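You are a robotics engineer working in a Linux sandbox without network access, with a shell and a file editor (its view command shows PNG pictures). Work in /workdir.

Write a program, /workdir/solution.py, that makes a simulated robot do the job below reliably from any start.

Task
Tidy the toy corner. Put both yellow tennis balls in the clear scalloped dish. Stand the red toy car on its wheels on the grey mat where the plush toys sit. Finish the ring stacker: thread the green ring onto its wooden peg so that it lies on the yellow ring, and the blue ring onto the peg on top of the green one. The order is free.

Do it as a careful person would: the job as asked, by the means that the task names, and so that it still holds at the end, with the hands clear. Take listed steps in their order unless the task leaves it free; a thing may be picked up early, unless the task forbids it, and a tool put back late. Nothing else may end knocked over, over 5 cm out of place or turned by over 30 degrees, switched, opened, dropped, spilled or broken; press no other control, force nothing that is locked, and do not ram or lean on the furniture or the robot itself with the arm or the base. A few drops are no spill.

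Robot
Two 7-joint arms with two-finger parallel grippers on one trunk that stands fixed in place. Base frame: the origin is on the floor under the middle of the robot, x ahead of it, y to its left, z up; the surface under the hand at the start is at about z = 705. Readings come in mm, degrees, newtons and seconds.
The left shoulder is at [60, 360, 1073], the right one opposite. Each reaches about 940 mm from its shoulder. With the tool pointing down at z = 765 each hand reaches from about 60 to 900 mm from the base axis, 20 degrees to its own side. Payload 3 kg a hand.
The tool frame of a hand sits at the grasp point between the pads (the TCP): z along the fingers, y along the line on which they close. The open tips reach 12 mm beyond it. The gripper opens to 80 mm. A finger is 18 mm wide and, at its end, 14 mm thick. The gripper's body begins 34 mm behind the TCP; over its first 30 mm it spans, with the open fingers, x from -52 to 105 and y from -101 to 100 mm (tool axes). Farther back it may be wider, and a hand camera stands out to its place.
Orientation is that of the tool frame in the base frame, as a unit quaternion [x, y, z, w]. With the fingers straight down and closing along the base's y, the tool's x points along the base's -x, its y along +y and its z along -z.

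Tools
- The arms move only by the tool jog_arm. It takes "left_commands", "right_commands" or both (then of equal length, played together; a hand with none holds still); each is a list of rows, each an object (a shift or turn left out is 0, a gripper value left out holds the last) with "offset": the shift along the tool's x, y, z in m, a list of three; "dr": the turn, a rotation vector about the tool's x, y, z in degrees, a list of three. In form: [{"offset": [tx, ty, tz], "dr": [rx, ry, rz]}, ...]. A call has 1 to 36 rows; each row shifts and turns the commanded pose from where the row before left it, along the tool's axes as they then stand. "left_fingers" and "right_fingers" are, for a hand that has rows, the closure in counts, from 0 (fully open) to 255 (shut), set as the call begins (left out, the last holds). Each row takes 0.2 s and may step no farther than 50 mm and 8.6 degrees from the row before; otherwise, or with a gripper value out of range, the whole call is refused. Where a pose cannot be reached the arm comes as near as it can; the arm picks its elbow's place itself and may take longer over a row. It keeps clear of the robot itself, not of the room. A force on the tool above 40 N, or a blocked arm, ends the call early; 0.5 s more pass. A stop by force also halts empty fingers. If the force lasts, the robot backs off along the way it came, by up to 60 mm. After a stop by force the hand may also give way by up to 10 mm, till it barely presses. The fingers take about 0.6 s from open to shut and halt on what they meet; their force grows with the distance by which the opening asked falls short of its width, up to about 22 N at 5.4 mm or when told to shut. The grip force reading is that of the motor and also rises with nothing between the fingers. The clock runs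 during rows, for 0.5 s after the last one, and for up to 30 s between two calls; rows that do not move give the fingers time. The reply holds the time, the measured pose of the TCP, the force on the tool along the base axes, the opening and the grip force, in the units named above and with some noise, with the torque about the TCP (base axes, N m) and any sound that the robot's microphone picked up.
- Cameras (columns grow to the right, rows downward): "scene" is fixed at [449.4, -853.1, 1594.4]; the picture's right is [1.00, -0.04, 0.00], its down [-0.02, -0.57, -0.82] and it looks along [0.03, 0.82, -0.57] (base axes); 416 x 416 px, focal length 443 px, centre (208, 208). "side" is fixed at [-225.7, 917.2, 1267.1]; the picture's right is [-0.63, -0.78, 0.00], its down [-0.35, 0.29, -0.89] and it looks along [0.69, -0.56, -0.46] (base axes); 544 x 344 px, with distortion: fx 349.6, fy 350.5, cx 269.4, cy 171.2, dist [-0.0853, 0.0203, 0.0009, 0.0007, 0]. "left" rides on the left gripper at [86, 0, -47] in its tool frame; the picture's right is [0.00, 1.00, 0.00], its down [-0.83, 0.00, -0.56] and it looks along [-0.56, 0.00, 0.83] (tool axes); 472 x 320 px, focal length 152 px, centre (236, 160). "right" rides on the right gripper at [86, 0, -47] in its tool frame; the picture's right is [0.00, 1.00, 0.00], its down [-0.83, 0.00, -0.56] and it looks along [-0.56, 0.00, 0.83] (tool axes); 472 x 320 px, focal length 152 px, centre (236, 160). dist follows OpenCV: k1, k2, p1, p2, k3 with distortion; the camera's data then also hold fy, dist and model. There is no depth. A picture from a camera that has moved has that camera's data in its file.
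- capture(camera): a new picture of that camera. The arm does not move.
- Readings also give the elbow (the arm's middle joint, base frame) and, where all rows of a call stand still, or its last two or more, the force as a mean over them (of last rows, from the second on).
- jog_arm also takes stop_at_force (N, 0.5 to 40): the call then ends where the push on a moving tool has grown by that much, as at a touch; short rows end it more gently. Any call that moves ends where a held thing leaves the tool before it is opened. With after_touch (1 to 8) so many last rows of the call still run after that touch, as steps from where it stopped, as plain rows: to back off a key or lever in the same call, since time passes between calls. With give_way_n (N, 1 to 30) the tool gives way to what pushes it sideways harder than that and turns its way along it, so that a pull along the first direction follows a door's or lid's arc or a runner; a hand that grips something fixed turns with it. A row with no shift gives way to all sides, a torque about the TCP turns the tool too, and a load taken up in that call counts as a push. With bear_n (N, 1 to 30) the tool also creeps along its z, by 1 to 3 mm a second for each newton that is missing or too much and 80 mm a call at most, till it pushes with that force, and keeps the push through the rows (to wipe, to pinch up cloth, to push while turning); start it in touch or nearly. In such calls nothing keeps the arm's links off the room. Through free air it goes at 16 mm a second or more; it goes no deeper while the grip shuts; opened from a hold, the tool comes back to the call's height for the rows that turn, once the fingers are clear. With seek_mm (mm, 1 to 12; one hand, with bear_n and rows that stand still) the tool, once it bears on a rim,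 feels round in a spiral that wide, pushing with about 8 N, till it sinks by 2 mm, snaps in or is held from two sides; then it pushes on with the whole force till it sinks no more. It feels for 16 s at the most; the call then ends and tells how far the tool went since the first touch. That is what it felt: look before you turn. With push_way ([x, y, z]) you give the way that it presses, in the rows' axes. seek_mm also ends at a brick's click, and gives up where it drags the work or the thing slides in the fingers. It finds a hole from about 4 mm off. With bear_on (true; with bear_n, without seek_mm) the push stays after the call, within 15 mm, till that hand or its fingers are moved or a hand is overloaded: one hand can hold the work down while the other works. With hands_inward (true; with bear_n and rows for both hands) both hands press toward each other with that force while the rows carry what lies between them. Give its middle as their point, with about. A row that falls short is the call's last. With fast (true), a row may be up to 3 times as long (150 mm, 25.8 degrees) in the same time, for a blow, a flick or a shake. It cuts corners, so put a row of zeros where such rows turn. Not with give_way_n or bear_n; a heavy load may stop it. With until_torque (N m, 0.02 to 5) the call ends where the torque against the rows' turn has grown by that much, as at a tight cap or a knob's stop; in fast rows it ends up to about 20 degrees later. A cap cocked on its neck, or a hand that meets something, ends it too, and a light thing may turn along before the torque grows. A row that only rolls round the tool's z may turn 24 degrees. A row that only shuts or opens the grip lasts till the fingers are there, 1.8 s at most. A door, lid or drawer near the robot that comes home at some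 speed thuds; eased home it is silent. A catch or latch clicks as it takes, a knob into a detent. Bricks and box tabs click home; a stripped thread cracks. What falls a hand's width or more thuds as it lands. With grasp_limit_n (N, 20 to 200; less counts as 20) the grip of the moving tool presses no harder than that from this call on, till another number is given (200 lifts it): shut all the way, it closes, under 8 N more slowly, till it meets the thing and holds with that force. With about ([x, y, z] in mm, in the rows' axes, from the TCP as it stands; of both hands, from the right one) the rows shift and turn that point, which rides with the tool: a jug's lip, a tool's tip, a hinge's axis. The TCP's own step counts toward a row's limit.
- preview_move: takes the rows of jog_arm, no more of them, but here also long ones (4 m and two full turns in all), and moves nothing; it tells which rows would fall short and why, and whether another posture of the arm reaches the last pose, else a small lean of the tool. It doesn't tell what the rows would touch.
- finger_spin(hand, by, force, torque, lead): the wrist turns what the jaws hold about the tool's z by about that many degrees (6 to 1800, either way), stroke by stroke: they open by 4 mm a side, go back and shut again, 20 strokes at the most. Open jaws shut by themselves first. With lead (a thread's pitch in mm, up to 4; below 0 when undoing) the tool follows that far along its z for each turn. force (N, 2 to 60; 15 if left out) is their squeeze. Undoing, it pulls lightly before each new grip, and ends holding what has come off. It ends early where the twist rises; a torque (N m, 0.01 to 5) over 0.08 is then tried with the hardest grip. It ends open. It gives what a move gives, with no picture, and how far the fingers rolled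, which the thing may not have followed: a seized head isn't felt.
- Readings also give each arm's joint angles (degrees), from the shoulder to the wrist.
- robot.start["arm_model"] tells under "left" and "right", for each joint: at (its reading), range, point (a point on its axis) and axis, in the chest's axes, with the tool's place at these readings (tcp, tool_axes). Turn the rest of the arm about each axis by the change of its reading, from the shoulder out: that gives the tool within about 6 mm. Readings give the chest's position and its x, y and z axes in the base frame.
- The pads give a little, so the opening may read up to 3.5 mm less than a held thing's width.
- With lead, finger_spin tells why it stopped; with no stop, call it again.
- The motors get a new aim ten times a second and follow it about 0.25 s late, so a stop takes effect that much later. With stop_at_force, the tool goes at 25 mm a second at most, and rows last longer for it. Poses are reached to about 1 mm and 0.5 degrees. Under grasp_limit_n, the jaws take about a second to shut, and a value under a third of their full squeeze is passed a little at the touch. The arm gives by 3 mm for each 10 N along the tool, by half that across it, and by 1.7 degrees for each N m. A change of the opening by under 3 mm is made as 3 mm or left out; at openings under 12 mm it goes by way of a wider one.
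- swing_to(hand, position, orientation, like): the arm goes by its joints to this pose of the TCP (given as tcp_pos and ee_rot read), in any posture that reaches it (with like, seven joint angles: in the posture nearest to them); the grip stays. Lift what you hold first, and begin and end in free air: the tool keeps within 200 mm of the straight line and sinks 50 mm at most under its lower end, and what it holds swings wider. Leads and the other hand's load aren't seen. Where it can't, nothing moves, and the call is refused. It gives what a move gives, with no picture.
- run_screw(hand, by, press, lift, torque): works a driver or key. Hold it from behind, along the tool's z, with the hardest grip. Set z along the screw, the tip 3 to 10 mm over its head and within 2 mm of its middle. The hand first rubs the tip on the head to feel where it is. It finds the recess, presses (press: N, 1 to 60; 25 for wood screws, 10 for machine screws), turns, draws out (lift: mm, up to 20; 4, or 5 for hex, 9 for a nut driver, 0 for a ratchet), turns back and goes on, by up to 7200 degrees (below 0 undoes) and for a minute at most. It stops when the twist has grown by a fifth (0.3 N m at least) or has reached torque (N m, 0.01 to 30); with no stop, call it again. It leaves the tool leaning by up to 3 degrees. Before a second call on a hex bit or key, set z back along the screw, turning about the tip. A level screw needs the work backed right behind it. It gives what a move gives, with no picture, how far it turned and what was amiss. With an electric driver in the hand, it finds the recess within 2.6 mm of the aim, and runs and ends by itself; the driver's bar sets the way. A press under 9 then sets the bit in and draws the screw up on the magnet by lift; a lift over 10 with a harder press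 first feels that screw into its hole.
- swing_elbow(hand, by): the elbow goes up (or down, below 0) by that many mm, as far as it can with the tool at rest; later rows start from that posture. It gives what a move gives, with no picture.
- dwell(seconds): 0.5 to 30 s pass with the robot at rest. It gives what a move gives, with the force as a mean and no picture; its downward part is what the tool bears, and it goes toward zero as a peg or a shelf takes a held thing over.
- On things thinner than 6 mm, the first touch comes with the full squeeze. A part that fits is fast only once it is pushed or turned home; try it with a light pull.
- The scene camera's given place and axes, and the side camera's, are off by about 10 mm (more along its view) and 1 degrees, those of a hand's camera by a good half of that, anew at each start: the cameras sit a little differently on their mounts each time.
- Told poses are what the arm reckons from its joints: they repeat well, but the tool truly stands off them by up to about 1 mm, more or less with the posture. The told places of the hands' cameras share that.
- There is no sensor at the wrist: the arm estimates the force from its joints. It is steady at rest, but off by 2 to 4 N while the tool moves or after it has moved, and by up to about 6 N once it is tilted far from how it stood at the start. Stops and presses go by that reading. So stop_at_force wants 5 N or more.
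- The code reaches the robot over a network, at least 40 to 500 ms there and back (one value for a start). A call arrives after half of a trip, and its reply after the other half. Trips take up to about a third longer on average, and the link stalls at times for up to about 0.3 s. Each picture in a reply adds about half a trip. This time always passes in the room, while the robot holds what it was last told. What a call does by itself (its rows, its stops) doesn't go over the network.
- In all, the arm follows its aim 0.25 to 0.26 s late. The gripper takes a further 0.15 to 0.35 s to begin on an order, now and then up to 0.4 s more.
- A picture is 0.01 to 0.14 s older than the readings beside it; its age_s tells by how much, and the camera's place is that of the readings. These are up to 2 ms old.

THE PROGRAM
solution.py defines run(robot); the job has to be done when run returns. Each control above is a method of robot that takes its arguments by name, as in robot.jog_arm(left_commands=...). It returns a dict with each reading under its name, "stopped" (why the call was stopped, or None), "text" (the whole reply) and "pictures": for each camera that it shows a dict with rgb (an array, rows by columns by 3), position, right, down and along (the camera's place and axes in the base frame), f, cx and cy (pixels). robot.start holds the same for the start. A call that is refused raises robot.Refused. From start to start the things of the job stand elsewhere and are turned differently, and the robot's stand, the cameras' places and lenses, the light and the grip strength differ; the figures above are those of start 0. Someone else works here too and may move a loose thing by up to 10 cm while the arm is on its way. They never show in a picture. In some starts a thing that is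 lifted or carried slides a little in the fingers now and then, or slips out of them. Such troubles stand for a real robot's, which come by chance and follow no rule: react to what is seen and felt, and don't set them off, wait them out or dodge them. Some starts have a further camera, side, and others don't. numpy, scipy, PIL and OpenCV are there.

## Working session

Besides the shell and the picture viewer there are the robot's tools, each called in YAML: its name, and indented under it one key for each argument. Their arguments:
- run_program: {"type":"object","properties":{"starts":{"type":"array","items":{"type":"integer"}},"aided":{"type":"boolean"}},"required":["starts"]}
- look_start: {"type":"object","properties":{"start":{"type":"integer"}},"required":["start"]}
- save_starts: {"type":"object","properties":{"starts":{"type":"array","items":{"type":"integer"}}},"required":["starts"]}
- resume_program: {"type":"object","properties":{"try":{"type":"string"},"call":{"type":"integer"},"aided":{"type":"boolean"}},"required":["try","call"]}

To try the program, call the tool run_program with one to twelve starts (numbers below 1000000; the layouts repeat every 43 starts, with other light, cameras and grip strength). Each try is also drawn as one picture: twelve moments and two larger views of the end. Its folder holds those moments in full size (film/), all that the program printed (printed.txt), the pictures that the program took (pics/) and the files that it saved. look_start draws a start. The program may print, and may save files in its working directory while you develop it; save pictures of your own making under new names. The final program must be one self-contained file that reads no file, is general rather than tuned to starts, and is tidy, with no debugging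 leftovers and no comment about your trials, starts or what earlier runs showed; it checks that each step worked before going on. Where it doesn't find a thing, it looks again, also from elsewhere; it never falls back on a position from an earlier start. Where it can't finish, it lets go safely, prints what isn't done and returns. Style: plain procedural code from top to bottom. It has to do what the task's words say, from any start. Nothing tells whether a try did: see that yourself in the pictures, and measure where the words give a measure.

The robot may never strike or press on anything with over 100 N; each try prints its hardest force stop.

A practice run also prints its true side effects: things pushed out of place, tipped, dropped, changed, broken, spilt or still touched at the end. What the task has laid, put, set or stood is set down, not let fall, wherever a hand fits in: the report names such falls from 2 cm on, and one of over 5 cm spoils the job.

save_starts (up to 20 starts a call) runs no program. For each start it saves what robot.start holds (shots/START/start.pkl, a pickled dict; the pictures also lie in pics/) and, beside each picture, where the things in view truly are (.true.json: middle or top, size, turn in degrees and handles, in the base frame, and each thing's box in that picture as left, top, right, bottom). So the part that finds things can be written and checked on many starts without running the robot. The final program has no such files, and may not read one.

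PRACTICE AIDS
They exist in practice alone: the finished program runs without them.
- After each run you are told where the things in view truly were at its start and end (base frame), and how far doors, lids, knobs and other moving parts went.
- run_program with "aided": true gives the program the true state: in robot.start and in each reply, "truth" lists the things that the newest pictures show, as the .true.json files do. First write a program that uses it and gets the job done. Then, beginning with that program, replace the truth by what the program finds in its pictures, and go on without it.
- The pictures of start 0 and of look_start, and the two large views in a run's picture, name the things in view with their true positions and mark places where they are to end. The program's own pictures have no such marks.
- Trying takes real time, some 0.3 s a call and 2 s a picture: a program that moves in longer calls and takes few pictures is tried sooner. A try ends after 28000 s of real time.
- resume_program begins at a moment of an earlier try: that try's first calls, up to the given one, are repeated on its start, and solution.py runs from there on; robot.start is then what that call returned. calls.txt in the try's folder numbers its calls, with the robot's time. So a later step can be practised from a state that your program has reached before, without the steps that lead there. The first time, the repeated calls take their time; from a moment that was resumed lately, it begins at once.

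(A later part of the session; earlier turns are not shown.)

```bash
cd /workdir; cat dev/parts/40_plan.py dev/parts/50_move.py
```

```text
# ---------------------------------------------------------------- planning

def make_grip(use, heading, lean, offset, width, give=7.0, opening=80.0):
    """A way to hold a thing, in the thing's own level axes. It serves to place it, to shift it or to drag it."""
    return {"use": use, "rot": hand_rotation(float(heading), float(lean)), "offset": np.array(offset, float),
            "widths": (width - give, width + 4), "opening": opening}


def grips_for(kind):
    if kind == "ball":
        return [make_grip("place", heading, lean, -4 * hand_rotation(heading, lean)[:, 2], 2 * BALL_RADIUS, give=38.0)
                for heading in range(0, 360, 15) for lean in (0, 15, 30, 45)]
    if kind in RING_SEAT:
        return [make_grip("place" if lean == RING_LEAN else "shift", heading, lean,
                          turn_z(heading) @ (-lean / 22, 0, 7.3), 2 * RING_RADIUS[kind])
                for lean, step in ((RING_LEAN, 10), (20, 20), (0, 20)) for heading in range(0, 360, step)]
    grips = [make_grip("place", heading, lean, turn_z(heading) @ (-3, 0, 7 + lean / 6), CAR_WIDTH)
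             for heading in (0, 180) for lean in (0, 12, 24, 35, 43, 49)]
    low = CAR_WHEEL + 3.5 - CAR_MIDDLE
    for end in (-1, 1):
        for lean in (30, 38, 46):
            grips.append(make_grip("drag", 90 + 90 * end, lean, (end * (CAR_AXLE + 4), 0, low), CAR_TRACK))
            grips += [make_grip("drag", -90 * side, lean, (end * CAR_AXLE, side * 35, low), 2 * CAR_WHEEL, opening=55.0)
                      for side in (-1, 1)]
    return grips


def grip_pose(thing, grip):
    return thing["pos"] + thing["rot"] @ grip["offset"], thing["rot"] @ grip["rot"]


def grasp_options(world, side, thing, grips, floors, haste):
    """Each grip and posture in which this arm can come down on the thing. Haste is the cost of a degree of travel."""
    arm = world["arms"][side]
    pos, rot = map(np.array, zip(*(grip_pose(thing, grip) for grip in grips)))
    hands = np.array([hand_spheres(grip["opening"]) for grip in grips])
    way = pos[:, None] - np.linspace(0, ENTRY, 4)[:, None] * rot[:, None, :, 2]
    tight = tightness(floors, place_spheres(hands[:, None], way, rot[:, None])).max(1)
    rise = np.maximum(HOVER, lift_needed(floors, place_spheres(hands, way[:, -1], rot), 40))
    usable = np.flatnonzero(np.isfinite(tight) & (rise < 400) & (np.linalg.norm(pos - arm["points"][0], axis=1) < 950))
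    if not len(usable):
        return []
    index, angles = find_postures(arm, pos[usable], rot[usable])
    if not len(index):
        return []
    index = usable[index]
    way = np.hstack([way[index, ::3], way[index, -1:] + rise[index, None, None] * [[0.3], [0.65], [1.0]] * UP])
    postures, followed = trace(arm, angles, way, np.repeat(rot[index, None], way.shape[1], 1))
    costs = tight[index] + strain(arm, floors, postures).max(1) + haste * np.abs(postures[:, -1] - joints(world, side)).max(1)
    load = place_spheres(load_spheres(thing["kind"]), thing["pos"], thing["rot"])
    return [{"grip": grips[i], "angles": posture[0], "hover": posture[-1], "cost": cost, "pos": pos[i], "rot": rot[i],
             "spheres": np.vstack([place_spheres(hands[i], pos[i], rot[i]), load])}
            for i, posture, cost, good in zip(index, postures, costs, followed) if good and np.isfinite(cost)]


def make_target(use, floors, places, costs, above=18.0, back=0.0):
    """Places for a thing's middle. The carry ends so far above and behind the place; floors are for the hand there."""
    return {"use": use, "floors": floors, "places": places, "costs": costs, "above": above, "back": back}


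def final_target(world, thing, floors):
    """Where the thing is to end."""
    kind = thing["kind"]
    if kind == "car":
        offsets = grid(np.arange(95, 160, 10), np.arange(105, 330, 15), [TABLE + CAR_MIDDLE]).reshape(-1, 3)
        costs = np.clip(140 - offsets[:, 0], 0, None) / 25 + np.clip(150 - offsets[:, 1], 0, None) / 25
        return make_target("place", floors, world["corner"] * (1, 1, 0) + offsets, costs)
    if kind == "ball":
        radii = np.repeat((20, 36, 48, 60, 72, 80), 24)
        offsets = np.column_stack([np.tile(circle(24), (6, 1)) * radii[:, None], 0.5 * np.clip(radii - 55, 0, None)])
        places = world["things"]["dish"]["pos"] * (1, 1, 0) + (TABLE + DISH_FLOOR + BALL_RADIUS) * UP + offsets
        costs = np.abs(radii - 38) / 12
        for other in real_things(world):
            if other is not thing and other["kind"] != "dish":
                gaps = apart(places, other["pos"]) - BALL_RADIUS - BULK[other["kind"]][-1][0]
                costs = costs + np.clip(13 - gaps, 0, None) / 2 + 100 * (gaps < 2)
        return make_target("place", floors, places, costs, 40.0)
    stacker = world["things"]["stacker"]
    seat = stacker["pos"] * (1, 1, 0) + RING_SEAT[kind] * UP
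    floors = floor_maps(world, thing, stacker, world["things"].get("green"))
    return make_target("place", floors, seat[None], np.zeros(1), PEG_TOP + 24 - seat[2], 80.0)


def spare_target(world, thing, floors, use, wish):
    """Free places on the table where the thing can be put down and taken anew, the nearer to the wish the better."""
    places = grid(np.arange(330, 930, 15), np.arange(-700, 800, 15), [TABLE + MIDDLE_HEIGHT[thing["kind"]]]).reshape(-1, 3)
    places = places[on_table(world, places, 110)]
    if "dish" in world["things"]:
        places = places[apart(places, world["things"]["dish"]["pos"]) > DISH_RIM]
    tight = [lift_needed(floors, np.column_stack([places, np.full(len(places), radius)])[:, None], 0) > 0
             for radius in (55, 80, 120)]
    costs = 100 * tight[0] + 3 * tight[1] + 1.5 * tight[2]
    if use == "drag":
        return make_target(use, floors, places, costs + np.clip(apart(places, wish) - 90, 0, None) / 15)
    return make_target(use, floors, places, costs + apart(places, wish) / 30)


def stretch_to_lift(arm, places, axes):
    """How far from the shoulder the wrist has to go to take a car that stands so by its body."""
    toward = places - arm["points"][0]
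    outward = axes * np.sign(np.sum(axes * toward, 1, keepdims=True))
    return np.linalg.norm(toward - 150 * outward + 160 * UP, axis=1)


def draw(world, costs, count):
    odds = np.exp(-(costs - costs.min()) / 2.5) + 0.02 * (costs < costs.min() + 20)
    return world["dice"].choice(len(costs), count, p=odds / odds.sum())


def plan_carry(world, side, thing, options, target, floors):
    """The cheapest of many paths on which the hand, from one of the options, brings the thing over a place."""
    arm, dice, middle, count, steps = world["arms"][side], world["dice"], thing["pos"], 4000, 33
    start_costs = np.array([option["cost"] for option in options])
    start, goal = draw(world, start_costs, count), draw(world, target["costs"], count)
    turn = np.round(dice.uniform(-1, 1, count) * dice.choice((0, 45, 110, 200), count, p=(0.1, 0.25, 0.35, 0.3)))
    bow = dice.choice((0, -0.15, 0.15, -0.35, 0.35), count, p=(0.5, 0.125, 0.125, 0.125, 0.125))
    spheres = np.array([option["spheres"] for option in options]) - (*middle, 0)
    ends = place_spheres(spheres[start], target["places"][goal], turn_z(turn))
    costs = start_costs[start] + target["costs"][goal] + np.abs(turn) / 70 + 2 * np.abs(bow)
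    costs += tightness(target["floors"], ends[:, :-len(load_spheres(thing["kind"]))])
    costs += apart(target["places"][goal], middle) / 250
    dragged = target["use"] == "drag"
    if dragged:
        costs += np.clip(stretch_to_lift(arm, target["places"][goal], turn_z(turn) @ thing["rot"][:, 0]) - 660, 0, None) / 9
    kept = np.argsort(costs + dice.uniform(0, 6, count))[:500]
    kept = kept[costs[kept] < 90]
    if not len(kept):
        return None
    start, places, turn, bow, costs = start[kept], target["places"][goal[kept]], turn[kept], bow[kept], costs[kept]
    pos, rot, angles = (np.array([option[key] for option in options])[start] for key in ("pos", "rot", "angles"))

    share = np.linspace(0, 1, steps)
    turns = turn_z(turn[:, None] * share)
    ahead = turn_z(heading_of(rot[:, :, 0]) + turn)[:, :, 0]
    chord = (places - target["back"] * ahead - middle) * (1, 1, 0)
    path = middle + share[:, None] * chord[:, None] + np.sin(np.pi * share)[:, None] * (bow[:, None] * np.cross(UP, chord))[:, None]
    bodies = place_spheres(spheres[start, None], path, turns)
    if dragged:
        costs += tightness(floors, bodies[:, 2:]).max(1)
    else:
        lowest = TABLE + MIDDLE_HEIGHT[thing["kind"]] + 18
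        lift = np.maximum(lift_needed(floors, bodies - (0, 0, 8, 0), 14), lowest - middle[2])
        lift[:, 0] = np.maximum(lift[:, 0], 0)
        lift[:, -1] = np.maximum(lift[:, -1], places[:, 2] + target["above"] - middle[2])
        stride = np.maximum(np.linalg.norm(chord, axis=1), 40) / (steps - 1)
        spread = np.maximum(np.abs(np.subtract.outer(np.arange(steps), np.arange(steps))) - 1, 0)
        lift = (lift[:, None] - 1.5 * stride[:, None, None] * spread).max(2)
        path = path + np.minimum(lift, 400)[..., None] * UP
        costs += np.where(lift.max(1) < 350, (path[..., 2] - lowest).mean(1) * (stride * steps + 100) / 7000, np.inf)
    costs += np.where(on_table(world, path[:, 4:], 40).all(1), 0, 10)

    rots = turns @ rot[:, None]
    path = path + (turns @ (pos - middle)[:, None, :, None])[..., 0]
    over = path[:, -1] + target["back"] * ahead
    down = places + (turns[:, -1] @ (pos - middle)[..., None])[..., 0]
    last = np.stack([over, (over + down) / 2, down, down - ENTRY * rots[:, -1, :, 2]], 1)
    postures, followed = trace(arm, angles, np.hstack([path[:, ::2], last]), np.hstack([rots[:, ::2], rots[:, [-1] * 4]]))
    costs = np.where(followed, costs + strain(arm, floors, postures).max(1), np.inf)
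    best = costs.argmin()
    if not np.isfinite(costs[best]):
        return None
    return {"side": side, "option": options[start[best]], "cost": costs[best], "place": places[best],
            "path": list(zip(path[best], rots[best])), "postures": postures[best]}


def plan_pick(world, thing, haste):
    """How to take the thing: straight to where it belongs if an arm can do that, else to a handier place."""
    floors = floor_maps(world, thing)
    final = final_target(world, thing, floors)
    options = {side: grasp_options(world, side, thing, grips_for(thing["kind"]), floors, haste) for side in HANDS}
    shoulder = min((arm["points"][0] for arm in world["arms"].values()), key=lambda point: apart(point, final["places"][0]))
    plans = []
    for use, serving, extra in (("place", ("place",), 0), ("shift", ("place", "shift"), 12 + 8 * thing["shifts"]),
                                ("drag", ("drag",), 15 + 30 * thing["shifts"])):
        for side in 3 * HANDS:
            usable = [option for option in options[side] if option["grip"]["use"] in serving]
            if not usable or any(plan["cost"] < extra + min(option["cost"] for option in usable) + 3 for plan in plans):
                continue
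            wish = thing["pos"] + world["dice"].normal(0, 10 + 25 * thing["shifts"], 3)
            if use == "shift":
                wish = shoulder + (wish - shoulder) * 560 / apart(wish, shoulder)
            target = final if use == "place" else spare_target(world, thing, floors, use, wish)
            plan = plan_carry(world, side, thing, usable, target, floors)
            if plan is not None:
                plans.append(dict(plan, cost=plan["cost"] + extra, use=use, wish=wish))
    return min(plans, key=lambda plan: plan["cost"], default=None)


def in_dish(world, ball):
    return "dish" in world["things"] and apart(ball["pos"], world["things"]["dish"]["pos"]) < DISH_RIM - 25


# ---------------------------------------------------------------- moving

def send(world, tool, **arguments):
    """Make a call and keep its readings. Returns why it ended early, or None."""
    robot, load = world["robot"], world["load"]
    try:
        world["reading"] = getattr(robot, tool)(**arguments)
    except robot.Refused as refusal:
        return str(refusal) or "refused"
    if load is not None:
        pos, rot = hand_pose(world, load["side"])
        load["thing"].update(pos=pos + rot @ load["pos"], rot=rot @ load["rot"])
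    return world["reading"]["stopped"]


def set_fingers(world, side, opening):
    if abs(world["reading"][side + "_width"] - opening) > 2:
        send(world, "jog_arm", **{side + "_commands": [{}], side + "_fingers": round(255 * (1 - opening / 80))})


def glide(world, side, poses, stride=16.0, **options):
    """Move the tool evenly along straight pieces through the poses. Tells whether it got to the end."""
    positions, rots = map(np.array, zip(hand_pose(world, side), *poses))
    turns = np.degrees(Rotation.from_matrix(rots[:-1].swapaxes(1, 2) @ rots[1:]).magnitude())
    times = np.r_[0, np.cumsum(np.maximum(np.linalg.norm(np.diff(positions, axis=0), axis=1) / stride, turns / 5) + 1e-4)]
    ticks = np.linspace(0, times[-1], int(times[-1]) + 2)[1:]
    positions = np.column_stack([np.interp(ticks, times, axis) for axis in positions.T])
    points = list(zip(positions, Slerp(times, Rotation.from_matrix(rots))(ticks).as_matrix()))
    while points:
        part, points = [hand_pose(world, side)] + points[:36], points[36:]
        rows = [{"offset": ((end - start) @ before / 1000).tolist(),
                 "dr": Rotation.from_matrix(before.T @ after).as_rotvec(degrees=True).tolist()}
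                for (start, before), (end, after) in zip(part, part[1:])]
        stopped = send(world, "jog_arm", **{side + "_commands": rows}, **options)
        pos, rot = hand_pose(world, side)
        if stopped or np.linalg.norm(pos - part[-1][0]) > 6 or angle_between(rot, part[-1][1]) > 3:
            return False
    return True


def back_away(world, side, rise=HOVER):
    """Draw the fingers back along themselves, then lift the hand."""
    pos, rot = hand_pose(world, side)
    back = pos - ENTRY * rot[:, 2]
    return glide(world, side, [(back, rot), (back + rise * UP, rot)])


def plan_route(world, side, goal):
    """Postures that lead the empty hand to the goal, clear of the room and of the other arm."""
    arm, dice, start, count = world["arms"][side], world["dice"], joints(world, side), 240
    ends = np.array([start, goal])
    pos, rot, _, _ = forward(arm, ends)
    raised = solve_joints(arm, np.column_stack([pos[:, :2], np.maximum(pos[:, 2], TABLE + 290)]), rot, ends, 12)[0]
    inner = np.where(dice.random((count, 1, 1)) < 0.5, ends, raised)
    middle = inner.mean(1) + dice.normal(0, 1, (count, 7)) * dice.choice((0, 10, 25, 45), (count, 1))
    middle = np.clip(middle, arm["range"][0] + 15, arm["range"][1] - 15)
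    routes = np.stack([np.tile(start, (count, 1)), inner[:, 0], middle, inner[:, 1], np.tile(goal, (count, 1))], 1)
    moves = np.diff(routes, axis=1)
    postures = routes[:, :-1, None] + np.linspace(0.1, 1, 10)[:, None] * moves[:, :, None]
    spheres, floors = body_spheres(arm, postures), floor_maps(world)
    height = (spheres[..., 2] - spheres[..., 3]).min(-1) - TABLE
    gap = least_gap(spheres, body_spheres(world["arms"][OTHER[side]], joints(world, OTHER[side])))
    risk = sum(weight * ((lift_needed(floors, spheres, margin) > 0) | (height < margin + 15) | (gap < margin))
               for margin, weight in ((6, 400), (25, 8), (50, 2)))
    lengths = np.linalg.norm(moves, axis=2)
    costs = ((1 + risk.mean(2)) * lengths).sum(1)
    best = costs.argmin()
    if (risk[best] * (lengths[best] > 1)[:, None] >= 400).sum() > 2:
        return None
    straight = np.allclose(routes[best, 2], inner[best].mean(0))
    return [posture for index, posture in enumerate(routes[best]) if not (straight and index == 2)]


def travel(world, side, goal):
    """Swing the arm to a posture, in legs that are short enough to stay on the planned way."""
    route = plan_route(world, side, goal)
    if route is None:
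        return False
    for start, end in zip(route, route[1:]):
        legs = int(np.ceil(np.abs(end - start).max() / 65 - 0.01))
        for leg in range(legs):
            angles = start + (end - start) * (leg + 1) / legs
            pos, rot, _, _ = forward(world["arms"][side], angles)
            stopped = send(world, "swing_to", hand=side, position=pos.tolist(),
                           orientation=Rotation.from_matrix(rot).as_quat().tolist(), like=angles.tolist())
            if stopped or np.abs(joints(world, side) - angles).max() > 50:
                return False
    return True


def choose_rest_postures(world):
    """Each arm waits high up in front of its own shoulder, away from the wall."""
    wall = hand_pose(world, "left")[0][1] + 210 if world["corner"] is None else world["corner"][1] + LEFT_WALL
    for side, y in (("left", min(480.0, wall - 210)), ("right", -500.0)):
        arm = world["arms"][side]
        _, angles = find_postures(arm, np.array([[360.0, y, TABLE + 390]]), hand_rotation(180.0, 0.0)[None])
        arm["rest"] = angles[np.abs(angles[:, [2, 4, 6]]).sum(1).argmin()]
        world["arms"][OTHER[side]]["neighbour"] = body_spheres(arm, arm["rest"])


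def park(world, side):
    arm = world["arms"][side]
    if np.linalg.norm(hand_pose(world, side)[0] - forward(arm, arm["rest"])[0]) < 40:
        return True
    return travel(world, side, arm["rest"]) or travel(world, side, arm["rest"])


# ---------------------------------------------------------------- looking

def see_ring(world, view):
    """Measure where the held ring sits in the fingers."""
    load = world["load"]
    ring, (pos, rot) = load["thing"], hand_pose(world, load["side"])
    fits = [fit_outline(world, view, ring["kind"], ring["pos"] + rot @ slide, ring["rot"], (8.0, 8.0, 8.0))
            for slide in grid((0, -8, 8), [0], (0, -8, 8)).reshape(-1, 3)]
    fit = max(filter(None, fits), key=lambda fit: fit["quality"], default=None)
    if fit is not None and fit["quality"] > 0.5:
        load["pos"], ring["pos"] = (fit["pos"] - pos) @ rot, fit["pos"]


def look(world, camera):
    view = make_view(world, camera, world["robot"].capture(camera=camera)["pictures"][camera])
    if world["load"] is not None:
        thing = world["load"]["thing"]
        if camera == world["load"]["side"] and thing["kind"] in RING_SEAT:
            see_ring(world, view)
        held = silhouette(world, view, sum(SHAPES[thing["kind"]], []), thing["pos"], thing["rot"])
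        view["hidden"] |= ndimage.binary_dilation(held, iterations=6)
    study(world, view)
    return view


def look_at(world, spot, sides=HANDS, heading=None, distance=330.0):
    """Bring a hand's camera over a spot of the table and take a picture."""
    headings, leans, slants = grid(np.arange(0, 360, 30), (34, 12), (0, 1)).reshape(-1, 3).T
    rot, floors, choices = hand_rotation(headings, leans), floor_maps(world), []
    wish = world["dice"].uniform(0, 360) if heading is None else heading
    for side in sides:
        arm = world["arms"][side]
        inward = (arm["points"][0] - spot) * (1, 1, 0) / apart(arm["points"][0], spot)
        pos = np.r_[spot[:2], TABLE + distance] + 150 * slants[:, None] * inward - rot @ (86, 0, -47)
        index, angles = find_postures(arm, pos, rot)
        costs = strain(arm, floors, angles) + 3 * slants[index] + np.abs(wrap(headings[index] - wish)) / 25
        costs += np.abs(angles - joints(world, side)).max(1) / 100
        costs += np.where(lift_needed(floors, body_spheres(arm, angles), 35) > 0, np.inf, 0)
        choices += [(cost, side, posture) for cost, posture in zip(costs, angles) if np.isfinite(cost)]
    for _, side, posture in sorted(choices, key=lambda choice: choice[0])[:2]:
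        if park(world, OTHER[side]) and travel(world, side, posture):
            return look(world, side)
    return None


def survey(world):
    """Look over the table with both hands, from several headings, which also calibrates their cameras."""
    pictures = world["robot"].start["pictures"]
    for camera in sorted(pictures, key=lambda camera: camera not in HANDS):
        study(world, make_view(world, camera, pictures[camera]))
    for side, stops in (("right", ((500, -500, 270), (650, -380, 180), (480, -260, 90))),
                        ("left", ((500, -250, 270), (660, -30, 180), (480, 150, 90)))):
        for x, y, heading in stops:
            choose_rest_postures(world)
            y += 200 if world["corner"] is None else world["corner"][1]
            look_at(world, np.array([x, min(y, 120) if side == "right" else max(y, -120), TABLE]), [side], heading)
    choose_rest_postures(world)


def search(world, kind, count=1):
    """Look over the whole table, nearest to the last mishap first, till enough things of the kind are known."""
    spots = grid((330, 560, 790), np.arange(-750, 900, 240), [TABLE]).reshape(-1, 3)
    spots = spots[on_table(world, spots)]
    spots = spots[np.argsort(apart(spots, world["mishap"]))]
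    for spot in [world["mishap"], *spots[:14]]:
        if sum(track["kind"] == kind for track in world["tracks"]) >= count:
            return True
        look_at(world, spot)
        look(world, "scene")
    return False


def forget(world, thing):
    world["tracks"] = [track for track in world["tracks"] if track is not thing]
    world["mishap"] = thing["pos"]
    rank_tracks(world)


def check_on(world, thing):
    """Look at the thing from near by, twice if need be. If it isn't there, forget it."""
    for distance in (270.0, 340.0):
        if not thing["checked"]:
            look_at(world, thing["pos"], distance=distance)
    if not thing["checked"]:
        forget(world, thing)
```

```bash
cd /workdir; cat dev/parts/60_jobs.py dev/debug.py
```

```text
# ---------------------------------------------------------------- handling

def approach(world, thing):
    """Bring a hand over the thing, planning anew after each look till the plan fits where the hand is."""
    looked = None
    for haste in (0.01, 0.08, 0.08, 0.08):
        plan = plan_pick(world, thing, haste)
        if plan is None:
            return None
        side, hover = plan["side"], plan["option"]["hover"]
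        pos, rot, _, _ = forward(world["arms"][side], hover)
        if looked == side and np.abs(joints(world, side) - hover).max() < 35 and apart(pos, hand_pose(world, side)[0]) < 40:
            return plan if glide(world, side, [(pos, rot)]) else None
        set_fingers(world, side, 80)
        if not (park(world, OTHER[side]) and travel(world, side, hover)):
            continue
        if look(world, side) is not thing["view"]:
            thing["checked"] = False
            return None
        looked = side
    return None


def grasp(world, thing, plan):
    """Come down to the thing, look once more, and close the fingers on it. Tells whether it is held."""
    side, option = plan["side"], plan["option"]
    grip = option["grip"]
    set_fingers(world, side, grip["opening"])
    arrived = glide(world, side, [(option["pos"] - ENTRY * option["rot"][:, 2], option["rot"])])
    seen = arrived and look(world, side) is thing["view"]
    pos, rot = grip_pose(thing, grip)
    if not seen or np.linalg.norm(pos - option["pos"]) > 12 or angle_between(rot, option["rot"]) > 12:
        glide(world, side, [forward(world["arms"][side], option["hover"])[:2]])
        return False
    glide(world, side, [(pos - 0.8 * ENTRY * rot[:, 2], rot), (pos, rot)], 5.0, stop_at_force=6)
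    if np.linalg.norm(hand_pose(world, side)[0] - pos) < 4:
        set_fingers(world, side, 0)
        if grip["widths"][0] < world["reading"][side + "_width"] < grip["widths"][1]:
            tcp, tool = hand_pose(world, side)
            world["load"] = {"side": side, "thing": thing, "grip": grip,
                             "pos": (thing["pos"] - tcp) @ tool * (1, 0, 1), "rot": rot.T @ thing["rot"]}
            return True
    set_fingers(world, side, grip["opening"])
    back_away(world, side)
    thing["checked"] = False
    return False


def holding(world):
    load = world["load"]
    return world["reading"][load["side"] + "_width"] > load["grip"]["widths"][0] - 6


def carry(world, use, wish):
    """Bring the held thing over its target and look at both. Returns the place to lower it to, or None."""
    load = world["load"]
    side, thing, place, paused = load["side"], load["thing"], None, False
    for _ in range(7):
        floors = floor_maps(world, thing)
        target = final_target(world, thing, floors) if use == "place" else spare_target(world, thing, floors, use, wish)
        if place is not None:
            nearest = target["places"][(target["costs"] + apart(target["places"], place) / 3).argmin()]
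            if apart(nearest, place) < 20:
                return nearest
        pos, rot = hand_pose(world, side)
        spheres = np.vstack([place_spheres(hand_spheres(load["grip"]["opening"]), pos, rot),
                             place_spheres(load_spheres(thing["kind"]), thing["pos"], thing["rot"])])
        option = {"angles": joints(world, side), "cost": 0.0, "pos": pos, "rot": rot, "spheres": spheres}
        plans = filter(None, (plan_carry(world, side, thing, [option], target, floors) for _ in range(2)))
        plan, place = min(plans, key=lambda plan: plan["cost"], default=None), None
        if plan is None:
            return None
        far = [pose for pose in plan["path"] if apart(pose[0], plan["path"][-1][0]) > 170]
        pause = use == "place" and len(far) > 8 and not paused
        arrived = glide(world, side, far if pause else plan["path"], 8.0 if use == "drag" else 16.0)
        if not holding(world):
            return None
        if use == "drag":
            return thing["pos"]
        paused = paused or pause
        look(world, "scene" if pause else side)
        if arrived and not pause:
            place = plan["place"]
    return None


def lower(world, place):
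    """Centre the held thing over the place and lower it till it bears there. If it doesn't, lift it again."""
    side, thing = world["load"]["side"], world["load"]["thing"]
    is_ring = thing["kind"] in RING_SEAT
    for second in (False, True)[:1 + is_ring]:
        if second and holding(world):
            look(world, side)
        pos, rot = hand_pose(world, side)
        if apart(place, thing["pos"]) > 1.0 and holding(world):
            glide(world, side, [(pos + (place - thing["pos"]) * (1, 1, 0), rot)], 12.0)
    pos, rot = hand_pose(world, side)
    bottom = pos + place - 14 * UP - thing["pos"]
    for allowance in (5, 10 if is_ring else 24):
        if not holding(world) or glide(world, side, [(bottom, rot)], 4.0, stop_at_force=5.5):
            break
        if holding(world) and thing["pos"][2] < place[2] + allowance:
            return True
    if holding(world):
        glide(world, side, [(pos, rot)], 10.0)
    return False


def let_go(world, rest=None):
    """Open the fingers, take the hand away and look at what has become of the thing."""
    load = world["load"]
    side, thing, dropped = load["side"], load["thing"], not holding(world)
    world["load"] = None
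    rest = float(rest_height(world, thing["kind"], thing["pos"])) if rest is None else rest
    anchor_anew(world, thing, np.r_[thing["pos"][:2], rest], rest)
    thing.update(rot=turn_z(heading_of(thing["rot"][:, 0]) if thing["kind"] == "car" else 0.0), checked=False, close=None)
    set_fingers(world, side, load["grip"]["opening"])
    back_away(world, side)
    if dropped:
        send(world, "dwell", seconds=2.0)
    look(world, side)


def move_thing(world, thing):
    """One go at taking the thing and putting it where it belongs, or on the way there. Failing that, it is put aside."""
    plan = approach(world, thing)
    if plan is None or not grasp(world, thing, plan):
        return
    thing["shifts"] = 0 if plan["use"] == "place" else thing["shifts"] + 1
    for use, wish in [(plan["use"], plan["wish"])] * 3 + [("shift", None)] * 3 * (plan["use"] != "drag"):
        place = carry(world, use, thing["pos"] if wish is None else wish)
        if place is not None and (use == "drag" or lower(world, place)):
            return let_go(world, RING_SEAT.get(thing["kind"]) if use == "place" else None)
        if not holding(world):
            return let_go(world)
    pos, rot = hand_pose(world, plan["side"])
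    glide(world, plan["side"], [(np.r_[pos[:2], TABLE + 10], rot)], 4.0, stop_at_force=5.5)
    let_go(world)


# ---------------------------------------------------------------- the job

def in_place(world, thing):
    kind = thing["kind"]
    if kind == "ball":
        return in_dish(world, thing)
    if kind == "car":
        return world["corner"] is not None and (thing["pos"] - world["corner"])[:2].min() > 80
    stacker = world["things"].get("stacker")
    return stacker is not None and apart(thing["pos"], stacker["pos"]) < 15 and abs(thing["pos"][2] - RING_SEAT[kind]) < 8


def things_of(world, kind):
    return world["balls"] if kind == "ball" else [world["things"][kind]] if kind in world["things"] else []


def is_done(world, kind):
    """Whether the things of a kind have been seen where they belong. A seated blue ring hides the green one."""
    if kind == "green" and any(in_place(world, ring) for ring in things_of(world, "blue")):
        return True
    things = things_of(world, kind)
    return len(things) == 1 + (kind == "ball") and all(thing["checked"] and in_place(world, thing) for thing in things)


def work_on(world, kind):
    """Take the next step of one part of the job: find what is missing, check what is unsure, or move a thing."""
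    home = {"car": "mat", "ball": "dish"}.get(kind, "stacker")
    if not search(world, home):
        return
    things = [thing for thing in things_of(world, kind) if not (thing["checked"] and in_place(world, thing))]
    if not things:
        search(world, kind, 1 + (kind == "ball"))
    elif not things[0]["checked"]:
        check_on(world, things[0])
    elif home != "mat" and not world["things"][home]["checked"]:
        check_on(world, world["things"][home])
    else:
        move_thing(world, things[world["dice"].integers(len(things))])


def make_world(robot):
    start = robot.start
    return {"robot": robot, "reading": start, "arms": {side: make_arm(start, side) for side in HANDS}, "load": None,
            "mounts": {camera: np.zeros(6) for camera in start["pictures"]}, "wood": {}, "anchors": [], "sightings": [],
            "tracks": [], "things": {}, "balls": [], "corner": None, "mishap": np.array([560.0, 0.0, TABLE]),
            "views": [], "free votes": np.zeros(VOXELS.shape[:-1], int), "full votes": np.zeros(VOXELS.shape[:-1], int),
            "dice": np.random.default_rng(0)}


def run(robot):
    world = make_world(robot)
    survey(world)
    steps, reviews = dict.fromkeys(JOBS, 0), 0
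    while True:
        waiting = [kind for kind in JOBS if not is_done(world, kind) and steps[kind] < 16
                   and (kind != "blue" or is_done(world, "green"))]
        if waiting:
            kind = min(waiting, key=lambda kind: steps[kind] // 4)
            steps[kind] += 1
            work_on(world, kind)
        elif reviews < 1:
            reviews += 1
            for thing in real_things(world):
                thing["checked"] = False
        else:
            break
    for side in HANDS:
        park(world, side)
    for kind, complaint in JOBS.items():
        if not is_done(world, kind):
            print("Not done:", complaint)


# ================================================================ DEBUG (practice only)
import time as _time, pickle as _pickle
np.set_printoptions(suppress=True, precision=1, linewidth=200)
_NM={'ball':'tennis ball','green':'green stacking ring','blue':'blue stacking ring','car':'toy car','stacker':'ring stacker','dish':'clear scalloped dish'}
_D={'n':0,'log':open('log.txt','w'),'pics':[],'calls':0,'last':{}}
def _p(*a, loud=False):
    print(*a, file=_D['log'], flush=True)
    if loud: print(*a)
_send=send
def send(world, tool, **a):
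    r=_send(world, tool, **a); R=world['reading']; _D['calls']+=1
    side=a.get('hand') or ('left' if 'left_commands' in a else 'right')
    _p('  #%d t%.0f'%(_D['calls'],R['t']),tool,side[0],len(a.get(side+'_commands',[])) or '',a.get(side+'_fingers',''),'p',np.array(R[side+'_tcp_pos']),'q',np.round(R[side+'_joint angles']).astype(int).tolist(),
       ('dq %.0f'%np.abs(np.array(a['like'])-R[side+'_joint angles']).max()) if 'like' in a else '','F',R[side+'_force'],'w',R[side+'_width'],(r or '')[:150],R.get('heard') or '')
    if r and 'by as much as was asked' not in r: _p('t%.0f STOP'%R['t'],tool,r[:70],loud=True)
    return r
def _truth(T,t):
    L=[u for u in T if u['name']==_NM.get(t['kind']) and 'centre' in u]
    return min(L,key=lambda u:np.linalg.norm(np.array(u['centre'])-t['pos']),default=None)
_note=note_fits
def note_fits(world,view,kind,fits):
    view.setdefault('fits',[]).extend((kind,f) for f in fits)
    return _note(world,view,kind,fits)
_see=see_ring
def see_ring(world,view):
    l=world['load']; p0,r0=l['pos'].copy(),l['rot'].copy(); _see(world,view)
    _p('    load',l['thing']['kind'],'was',p0,'now',l['pos'],'' if np.abs(p0-l['pos']).max()>0 else 'NOFIT')
class _Robot:
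    def __init__(s,r): s.r=r
    def __getattr__(s,k): return getattr(s.r,k)
    def capture(s,camera):
        r=s.r.capture(camera=camera); _D['calls']+=1; _D['n']+=1; _D['truth']=r.get('truth',[]); _D['pic']=r['pictures'][camera]; return r
_look=look
def look(world,camera):
    v=_look(world,camera); T=_D['truth']; out=[]
    for t in world['tracks']:
        if t['view'] is v or is_held(world,t):
            u=_truth(T,t); f=[f for k,f in v.get('fits',[]) if k==t['kind'] and apart(f['pos'],t['pos'])<50]
            real=any(t is x for x in real_things(world)) or t is world['things'].get('mat')
            s='%s%s'%(t['kind'][:2],'' if real else '?')+('H' if is_held(world,t) else '')+('(q%.2f d%.0f)'%(f[0]['quality'],f[0]['distance']) if f else '')
            if u is not None:
                s+=str((t['pos']-u['centre'])[:3 if is_held(world,t) else 2])
                if t['kind']=='car': s+='y%.0f'%(wrap(2*(heading_of(t['rot'][:,0])-u['yaw']))/2)
                if u.get('tilt',0)>2 and t['kind']!='ball': s+='tilt%d'%u['tilt']
            else: s+='@'+str(t['pos'].round())
            out.append(s)
    _p(' #%d look'%_D['calls'],_D['n'],camera,' '.join(out))
    for u in T:
        if 'centre' in u and u['name']!='tennis ball' and 'wheels' not in u['name']:
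            o=_D['last'].get(u['name']); _D['last'][u['name']]=u['centre']
            if o is not None and np.linalg.norm(np.array(o)-u['centre'])>2.5: _p('      moved',u['name'],o,'->',u['centre'])
    _D['pics'].append((camera,_D['pic'],{k:x for k,x in world['reading'].items() if k not in('pictures','text','truth')},T,{k:x.copy() for k,x in world['mounts'].items()},world['corner'],
        None if world['load'] is None else dict(world['load'],thing={k:world['load']['thing'][k] for k in('kind','pos','rot')})))
    return v
def _wrap(name,show,loud=False):
    f=globals()[name]
    def g(*a,**k):
        t=_time.process_time(); r=f(*a,**k); s=show(a,r)
        if s: _p('t%.0f'%a[0]['reading']['t'],name,s,'(%.1fs)'%(_time.process_time()-t),loud=loud and (loud is True or loud(r)))
        return r
    globals()[name]=g
_wrap('plan_pick',lambda a,r:'%s@%s '%(a[1]['kind'],a[1]['pos'].round())+('NONE' if r is None else '%s %s c%.1f head %.0f lean %.0f -> %s'%(r['side'],r['use'],r['cost'],heading_of(r['option']['rot'][:,0]),np.degrees(np.arccos(-r['option']['rot'][2,2])),r['place'].round())),lambda r:r is None)
_wrap('plan_route',lambda a,r:'NONE' if r is None else '',True)
_wrap('approach',lambda a,r:a[1]['kind']+' FAILED' if r is None else '',True)
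_wrap('grasp',lambda a,r:'%s %s %s %s'%(a[1]['kind'],a[2]['side'],a[2]['use'],r),lambda r:not r)
_wrap('carry',lambda a,r:'%s %s'%(a[1],r),lambda r:r is None)
_wrap('lower',lambda a,r:'%s z %.1f'%(r,a[0]['load']['thing']['pos'][2]-a[1][2]),lambda r:not r)
_wrap('glide',lambda a,r:'' if r else 'short by %s'%(hand_pose(a[0],a[1])[0]-a[2][-1][0]))
_wrap('check_on',lambda a,r:'%s %s'%(a[1]['kind'],a[1]['checked']))
_wrap('forget',lambda a,r:'%s@%s'%(a[1]['kind'],a[1]['pos'].round()),True)
_wrap('survey',lambda a,r:' '.join('%s %s %s'%(c,m[:3],np.degrees(m[3:]).round(2)) for c,m in a[0]['mounts'].items())+' corner %s'%a[0]['corner'])
_make=make_world
def make_world(robot):
    _D['world']=_make(robot); return _D['world']
_run=run
def run(robot):
    try: _run(_Robot(robot))
    finally:
        w=_D['world']; _p('end t%.0f pics %d cpu %.0f'%(w['reading']['t'],_D['n'],_time.process_time()),loud=True)
        _p(' '.join('%s %s %s'%(c,m[:3],np.degrees(m[3:]).round(2)) for c,m in w['mounts'].items()))
        _pickle.dump(_D['pics'],open('pics.pkl','wb')); np.save('heights.npy',height_map(w,()).astype(np.int16))
```

```bash
cd /workdir; ls runs/006_start7; grep -v "swing_to" runs/006_start7/log.txt | awk '/plan_pick ball/{f=1} f' | cut -c1-230 | head -90
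```

```text
calls.txt
film
film.png
heights.npy
log.txt
pics
pics.pkl
printed.txt
solution.py
t255 plan_pick ball@[362. 293. 738.] left place c4.2 head 120 lean 30 -> [571. -56. 745.] (3.5s)
 #120 look 31 left ba(q0.94 d238)[-1.   0.5] ba(q0.96 d383)[-0.3  0.6]
t270 plan_pick ball@[361. 293. 738.] left place c4.4 head 120 lean 30 -> [571. -56. 745.] (2.0s)
  #121 t273 jog_arm l 1  p [374.2 269.9 885.8] q [28, -3, -4, 152, -21, 58, -21]  F [-1.4, -0.9, -0.8] w 79.4  
  #122 t275 jog_arm l 7  p [375.8 270.4 784. ] q [27, 15, -5, 150, -26, 42, -14]  F [0.7, 0.4, 1.6] w 79.4  
 #123 look 32 left ba(q0.96 d138)[-1.1  0.5]
  #124 t278 jog_arm l 10  p [361.6 291.7 741.2] q [28, 22, -9, 152, -30, 33, -11]  F [1.7, 0.2, 1.2] w 79.4  
  #125 t280 jog_arm l 1 255 p [361.5 292.  741.1] q [28, 22, -9, 152, -30, 33, -11]  F [0.9, -0.8, 1.0] w 46.9  
t280 grasp ball left place True (0.1s)
  #126 t285 jog_arm l 16  p [483.4  97.7 759. ] q [33, 37, 2, 114, -16, 57, -12]  F [0.1, 0.4, -0.3] w 46.4  
 #127 look 33 scene ma(q0.83 d1460)@[710. -16. 705.] di(q0.76 d1419)[-1.4 -2.6] bl(q0.87 d1191)[-1.2 -1.2] baH[-0.4  1.1  0.9] ba(q0.79 d1651)[-0.4  0.6] ca(q0.94 d1599)[-1.9  0. ]y0 bl?(q0.87 d1191)[-5.3 37.4]
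  #128 t290 jog_arm l 13  p [578.4 -51.3 786.4] q [39, 61, 4, 63, -13, 85, -14]  F [-1.2, 0.9, -1.1] w 46.4  
 #129 look 34 left ma(q0.40 d233)@[710. -16. 705.] di(q0.71 d164)[-4.7  1.3] baH[-0.4  1.1  0.3]
t290 carry place [575.3 -46.5 745. ] (3.2s)
  #130 t292 jog_arm l 1  p [576.3 -49.  786.9] q [39, 60, 4, 65, -13, 84, -14]  F [-0.2, -0.5, -0.4] w 46.4  
  #131 t295 jog_arm l 14  p [576.8 -47.9 735.9] q [39, 66, 4, 62, -13, 81, -13]  F [1.1, 0.6, 3.2] w 46.4  
  #132 t297 jog_arm l 6  p [575.8 -47.9 785.3] q [39, 60, 4, 65, -13, 84, -14]  F [0.6, -1.3, -0.9] w 46.4  
t297 lower False z 37.2 (0.0s)
  #133 t299 jog_arm l 2  p [575.6 -48.1 787.5] q [39, 60, 4, 65, -13, 84, -14]  F [-0.6, -1.6, 0.5] w 46.4  
 #134 look 35 left ma(q0.40 d235)@[710. -16. 705.] di(q0.69 d168)[-4.4  1.8] baH[-1.2  1.3  0.4]
t299 carry place [575.6 -46.  745. ] (1.5s)
  #135 t300 jog_arm l 1  p [576.8 -47.8 787.4] q [38, 60, 4, 65, -13, 84, -14]  F [0.1, -1.1, 0.2] w 46.4  
  #136 t304 jog_arm l 14  p [576.4 -46.9 736.1] q [39, 66, 4, 62, -13, 81, -13]  F [-0.4, -1.2, 1.7] w 46.4  
  #137 t306 jog_arm l 6  p [576.7 -47.3 785.9] q [38, 60, 4, 64, -13, 85, -14]  F [0.2, -0.6, -1.2] w 46.4  
t306 lower False z 37.8 (0.0s)
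  #138 t308 jog_arm l 2  p [576.4 -46.9 788.9] q [38, 60, 4, 64, -13, 85, -14]  F [-0.6, -0.3, -0.6] w 46.4  
 #139 look 36 left ma(q0.40 d235)@[709. -16. 705.] di(q0.69 d169)[-4.3  0.7] baH[-1.4  1.5 -0.2]
t308 carry place [575.7 -47.1 745. ] (1.5s)
  #140 t309 jog_arm l 1  p [577.  -48.6 788.6] q [38, 60, 4, 64, -13, 85, -14]  F [-0.4, -0.2, 0.2] w 46.4  
  #141 t313 jog_arm l 14  p [577.  -48.7 735.9] q [39, 67, 4, 60, -13, 82, -14]  F [0.1, -1.4, 2.2] w 46.4 stopped in row 14 (left hand): the force on the tool changed by as much as was asked; the commanded pose now lies on the ro
t313 glide short by [ 0.5 -0.2  1.8] (0.0s)
t313 lower True z -12.2 (0.0s)
  #142 t314 jog_arm l 1 0 p [577.9 -49.8 738.2] q [39, 67, 4, 60, -13, 82, -14]  F [0.0, -0.7, 3.2] w 80.0  
  #143 t317 jog_arm l 10  p [589.2 -70.1 879.7] q [40, 60, 4, 51, -12, 98, -16]  F [-1.5, -0.5, 0.7] w 80.0  
 #144 look 37 left ma(q0.82 d303)@[709. -16. 705.] di(q0.68 d242)[-4.4 -1. ] ba(q0.95 d229)[-1.5  0.3]
t317 plan_pick ball@[642. 304. 738.] left place c9.5 head 60 lean 45 -> [ 634. -149.  758.] (3.0s)
 #147 look 38 left ba(q0.92 d239)[-0.8  0.1] ca(q0.88 d296)[-1.8  0.1]y0
t325 plan_pick ball@[641. 303. 738.] left place c8.9 head 60 lean 45 -> [ 652. -137.  758.] (1.6s)
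  #148 t328 jog_arm l 1  p [621.5 270.2 876.2] q [26, 22, -8, 125, -66, 46, -49]  F [1.3, -1.3, 0.9] w 80.0  
  #149 t330 jog_arm l 7  p [622.7 270.2 776.7] q [26, 36, -9, 119, -72, 41, -38]  F [-1.5, -0.9, 0.9] w 80.0  
 #150 look 39 left ba(q0.96 d139)[-0.7  0.3] ca(q0.78 d226)[ 0.7 -1. ]y-1
  #151 t333 jog_arm l 11  p [640.1 301.  740.2] q [24, 42, -11, 115, -75, 37, -36]  F [0.3, -3.0, 0.7] w 80.0  
  #152 t334 jog_arm l 1 255 p [640.1 301.1 740.4] q [24, 42, -12, 115, -76, 37, -36]  F [-0.4, -1.4, 0.2] w 47.3  
t334 grasp ball left place True (0.3s)
  #153 t340 jog_arm l 20  p [708.1  27.2 788.2] q [35, 56, 1, 79, -58, 58, -56]  F [0.5, -2.7, -1.0] w 46.4  
 #154 look 40 scene ma(q0.49 d1460)@[710. -16. 705.] bl(q0.87 d1191)[-1.3 -1.2] ba(q0.81 d1435)[-1.2  0. ] baH[-0.3  0.1 -0.2] ca(q0.92 d1599)[-1.5 -0.1]y-1 bl?(q0.87 d1191)[-5.5 37.4]
  #155 t345 jog_arm l 13  p [ 633.3 -151.6  800. ] q [48, 68, 6, 56, -54, 72, -61]  F [0.8, -1.1, 1.2] w 46.4  
 #156 look 41 left ma(q0.59 d231)@[710. -16. 705.] di(q0.52 d179)[ 0.9 -5.1] ba(q0.74 d194)[ 0.7 -1.8] baH[-0.9  0.1 -0.4]
t345 carry place [ 634.9 -146.4  753.5] (3.2s)
  #157 t346 jog_arm l 1  p [ 633.7 -148.5  799.6] q [48, 67, 6, 57, -54, 71, -61]  F [1.3, -1.5, 1.3] w 46.2  
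  #158 t350 jog_arm l 15  p [ 635.2 -149.5  745.9] q [48, 75, 5, 50, -54, 70, -60]  F [1.8, -2.8, 5.2] w 46.4  
  #159 t352 jog_arm l 6  p [ 633.2 -147.4  796.7] q [48, 67, 5, 56, -54, 71, -62]  F [0.1, -1.1, 0.7] w 46.4  
t352 lower False z 40.8 (0.0s)
  #160 t354 jog_arm l 2  p [ 635.5 -154.7  799.4] q [48, 65, 5, 61, -57, 66, -64]  F [0.3, -1.4, 2.0] w 46.4  
 #161 look 42 left ma(q0.63 d232)@[710. -16. 705.] di(q0.60 d182)[ 0.8 -4.8] ba(q0.78 d198)[ 0.4 -2.1] baH[-0.5 -0.2 -0. ]
t354 carry place [ 639.8 -153.1  757.5] (1.7s)
  #162 t356 jog_arm l 1  p [ 638.9 -154.3  799.1] q [47, 65, 5, 60, -56, 66, -64]  F [-0.9, -1.1, 1.5] w 46.4  
  #163 t359 jog_arm l 14  p [ 638.3 -155.5  748.9] q [48, 72, 4, 55, -57, 64, -63]  F [-1.8, -1.2, 4.6] w 46.2  
  #164 t361 jog_arm l 6  p [ 638.6 -153.5  797.7] q [47, 65, 5, 60, -56, 66, -65]  F [0.4, -1.5, -0.6] w 46.2  
t361 lower False z 37.8 (0.0s)
  #165 t363 jog_arm l 1  p [ 637.8 -154.8  800. ] q [47, 64, 5, 62, -57, 64, -65]  F [-1.1, -2.1, -0.9] w 46.2  
 #166 look 43 left ma(q0.65 d233)@[710. -16. 705.] di(q0.52 d184)[ 0.8 -4. ] ba(q0.74 d200)[ 0.7 -1.2] baH[-0.2  0.6 -0.4]
t363 carry place [ 639.8 -153.3  757.5] (1.7s)
  #167 t367 jog_arm l 14  p [ 638.1 -156.   750.3] q [48, 71, 4, 57, -57, 62, -64]  F [-0.2, -1.7, 3.5] w 46.2 stopped in row 14 (left hand): the force on the tool changed by as much as was asked; the commanded pose now lies on th
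t367 glide short by [ 0.3 -1.3  4.4] (0.0s)
t367 lower True z -9.6 (0.0s)
  #168 t369 jog_arm l 1 0 p [ 637.9 -155.6  749.9] q [48, 71, 4, 57, -57, 62, -64]  F [-0.3, -1.6, 2.2] w 80.0  
  #169 t371 jog_arm l 10  p [ 608.3 -175.6  885. ] q [50, 54, 6, 68, -55, 69, -67]  F [-0.2, -1.1, -0.7] w 80.0  
 #170 look 44 left ma(q0.80 d322)@[710. -16. 705.] di(q0.72 d261)[-0.9 -3.2] st(q0.60 d390)[-1.6 -0.6] bl(q0.74 d354)[-1.2 -0.9] ba(q0.76 d271)[-0.6 -0.9] ba(q0.92 d245)[-1.8  0.1] ca(q0.75 d517)[-1.7 -0.2]y-1 gr(q0.87 d368)[-1.3 
      moved clear scalloped dish [599.0, -80.0, 720.0] -> [603.0, -87.0, 720.0]
 #173 look 45 left ma(q0.67 d401)@[710. -16. 705.] ca(q1.00 d235)[-2.7 -0.8]y-0
t376 check_on car True (1.9s)
 #179 look 46 right ma(q0.45 d432)@[710. -16. 705.] di(q0.80 d373)[-6.4  5.3] bl(q0.92 d224)[-2.  -0.6] ba(q0.90 d406)[-2.4  4. ] ba(q0.88 d325)[-1.3 -0.6] ca(q0.73 d673)[-1.8 -0.3]y-0
t390 check_on blue True (2.8s)
end t395 pics 46 cpu 95
scene [7.2 7.6 2.3] [ 0.7 -0.8  0.2] right [2.8 4.1 2.5] [ 0.   0.  -0.1] left [-2.8 -5.2 -4.4] [-0.4  0.1  0.2] side [ 0.8 -1.1 -0.2] [-0.4  0.5 -0.2]
```

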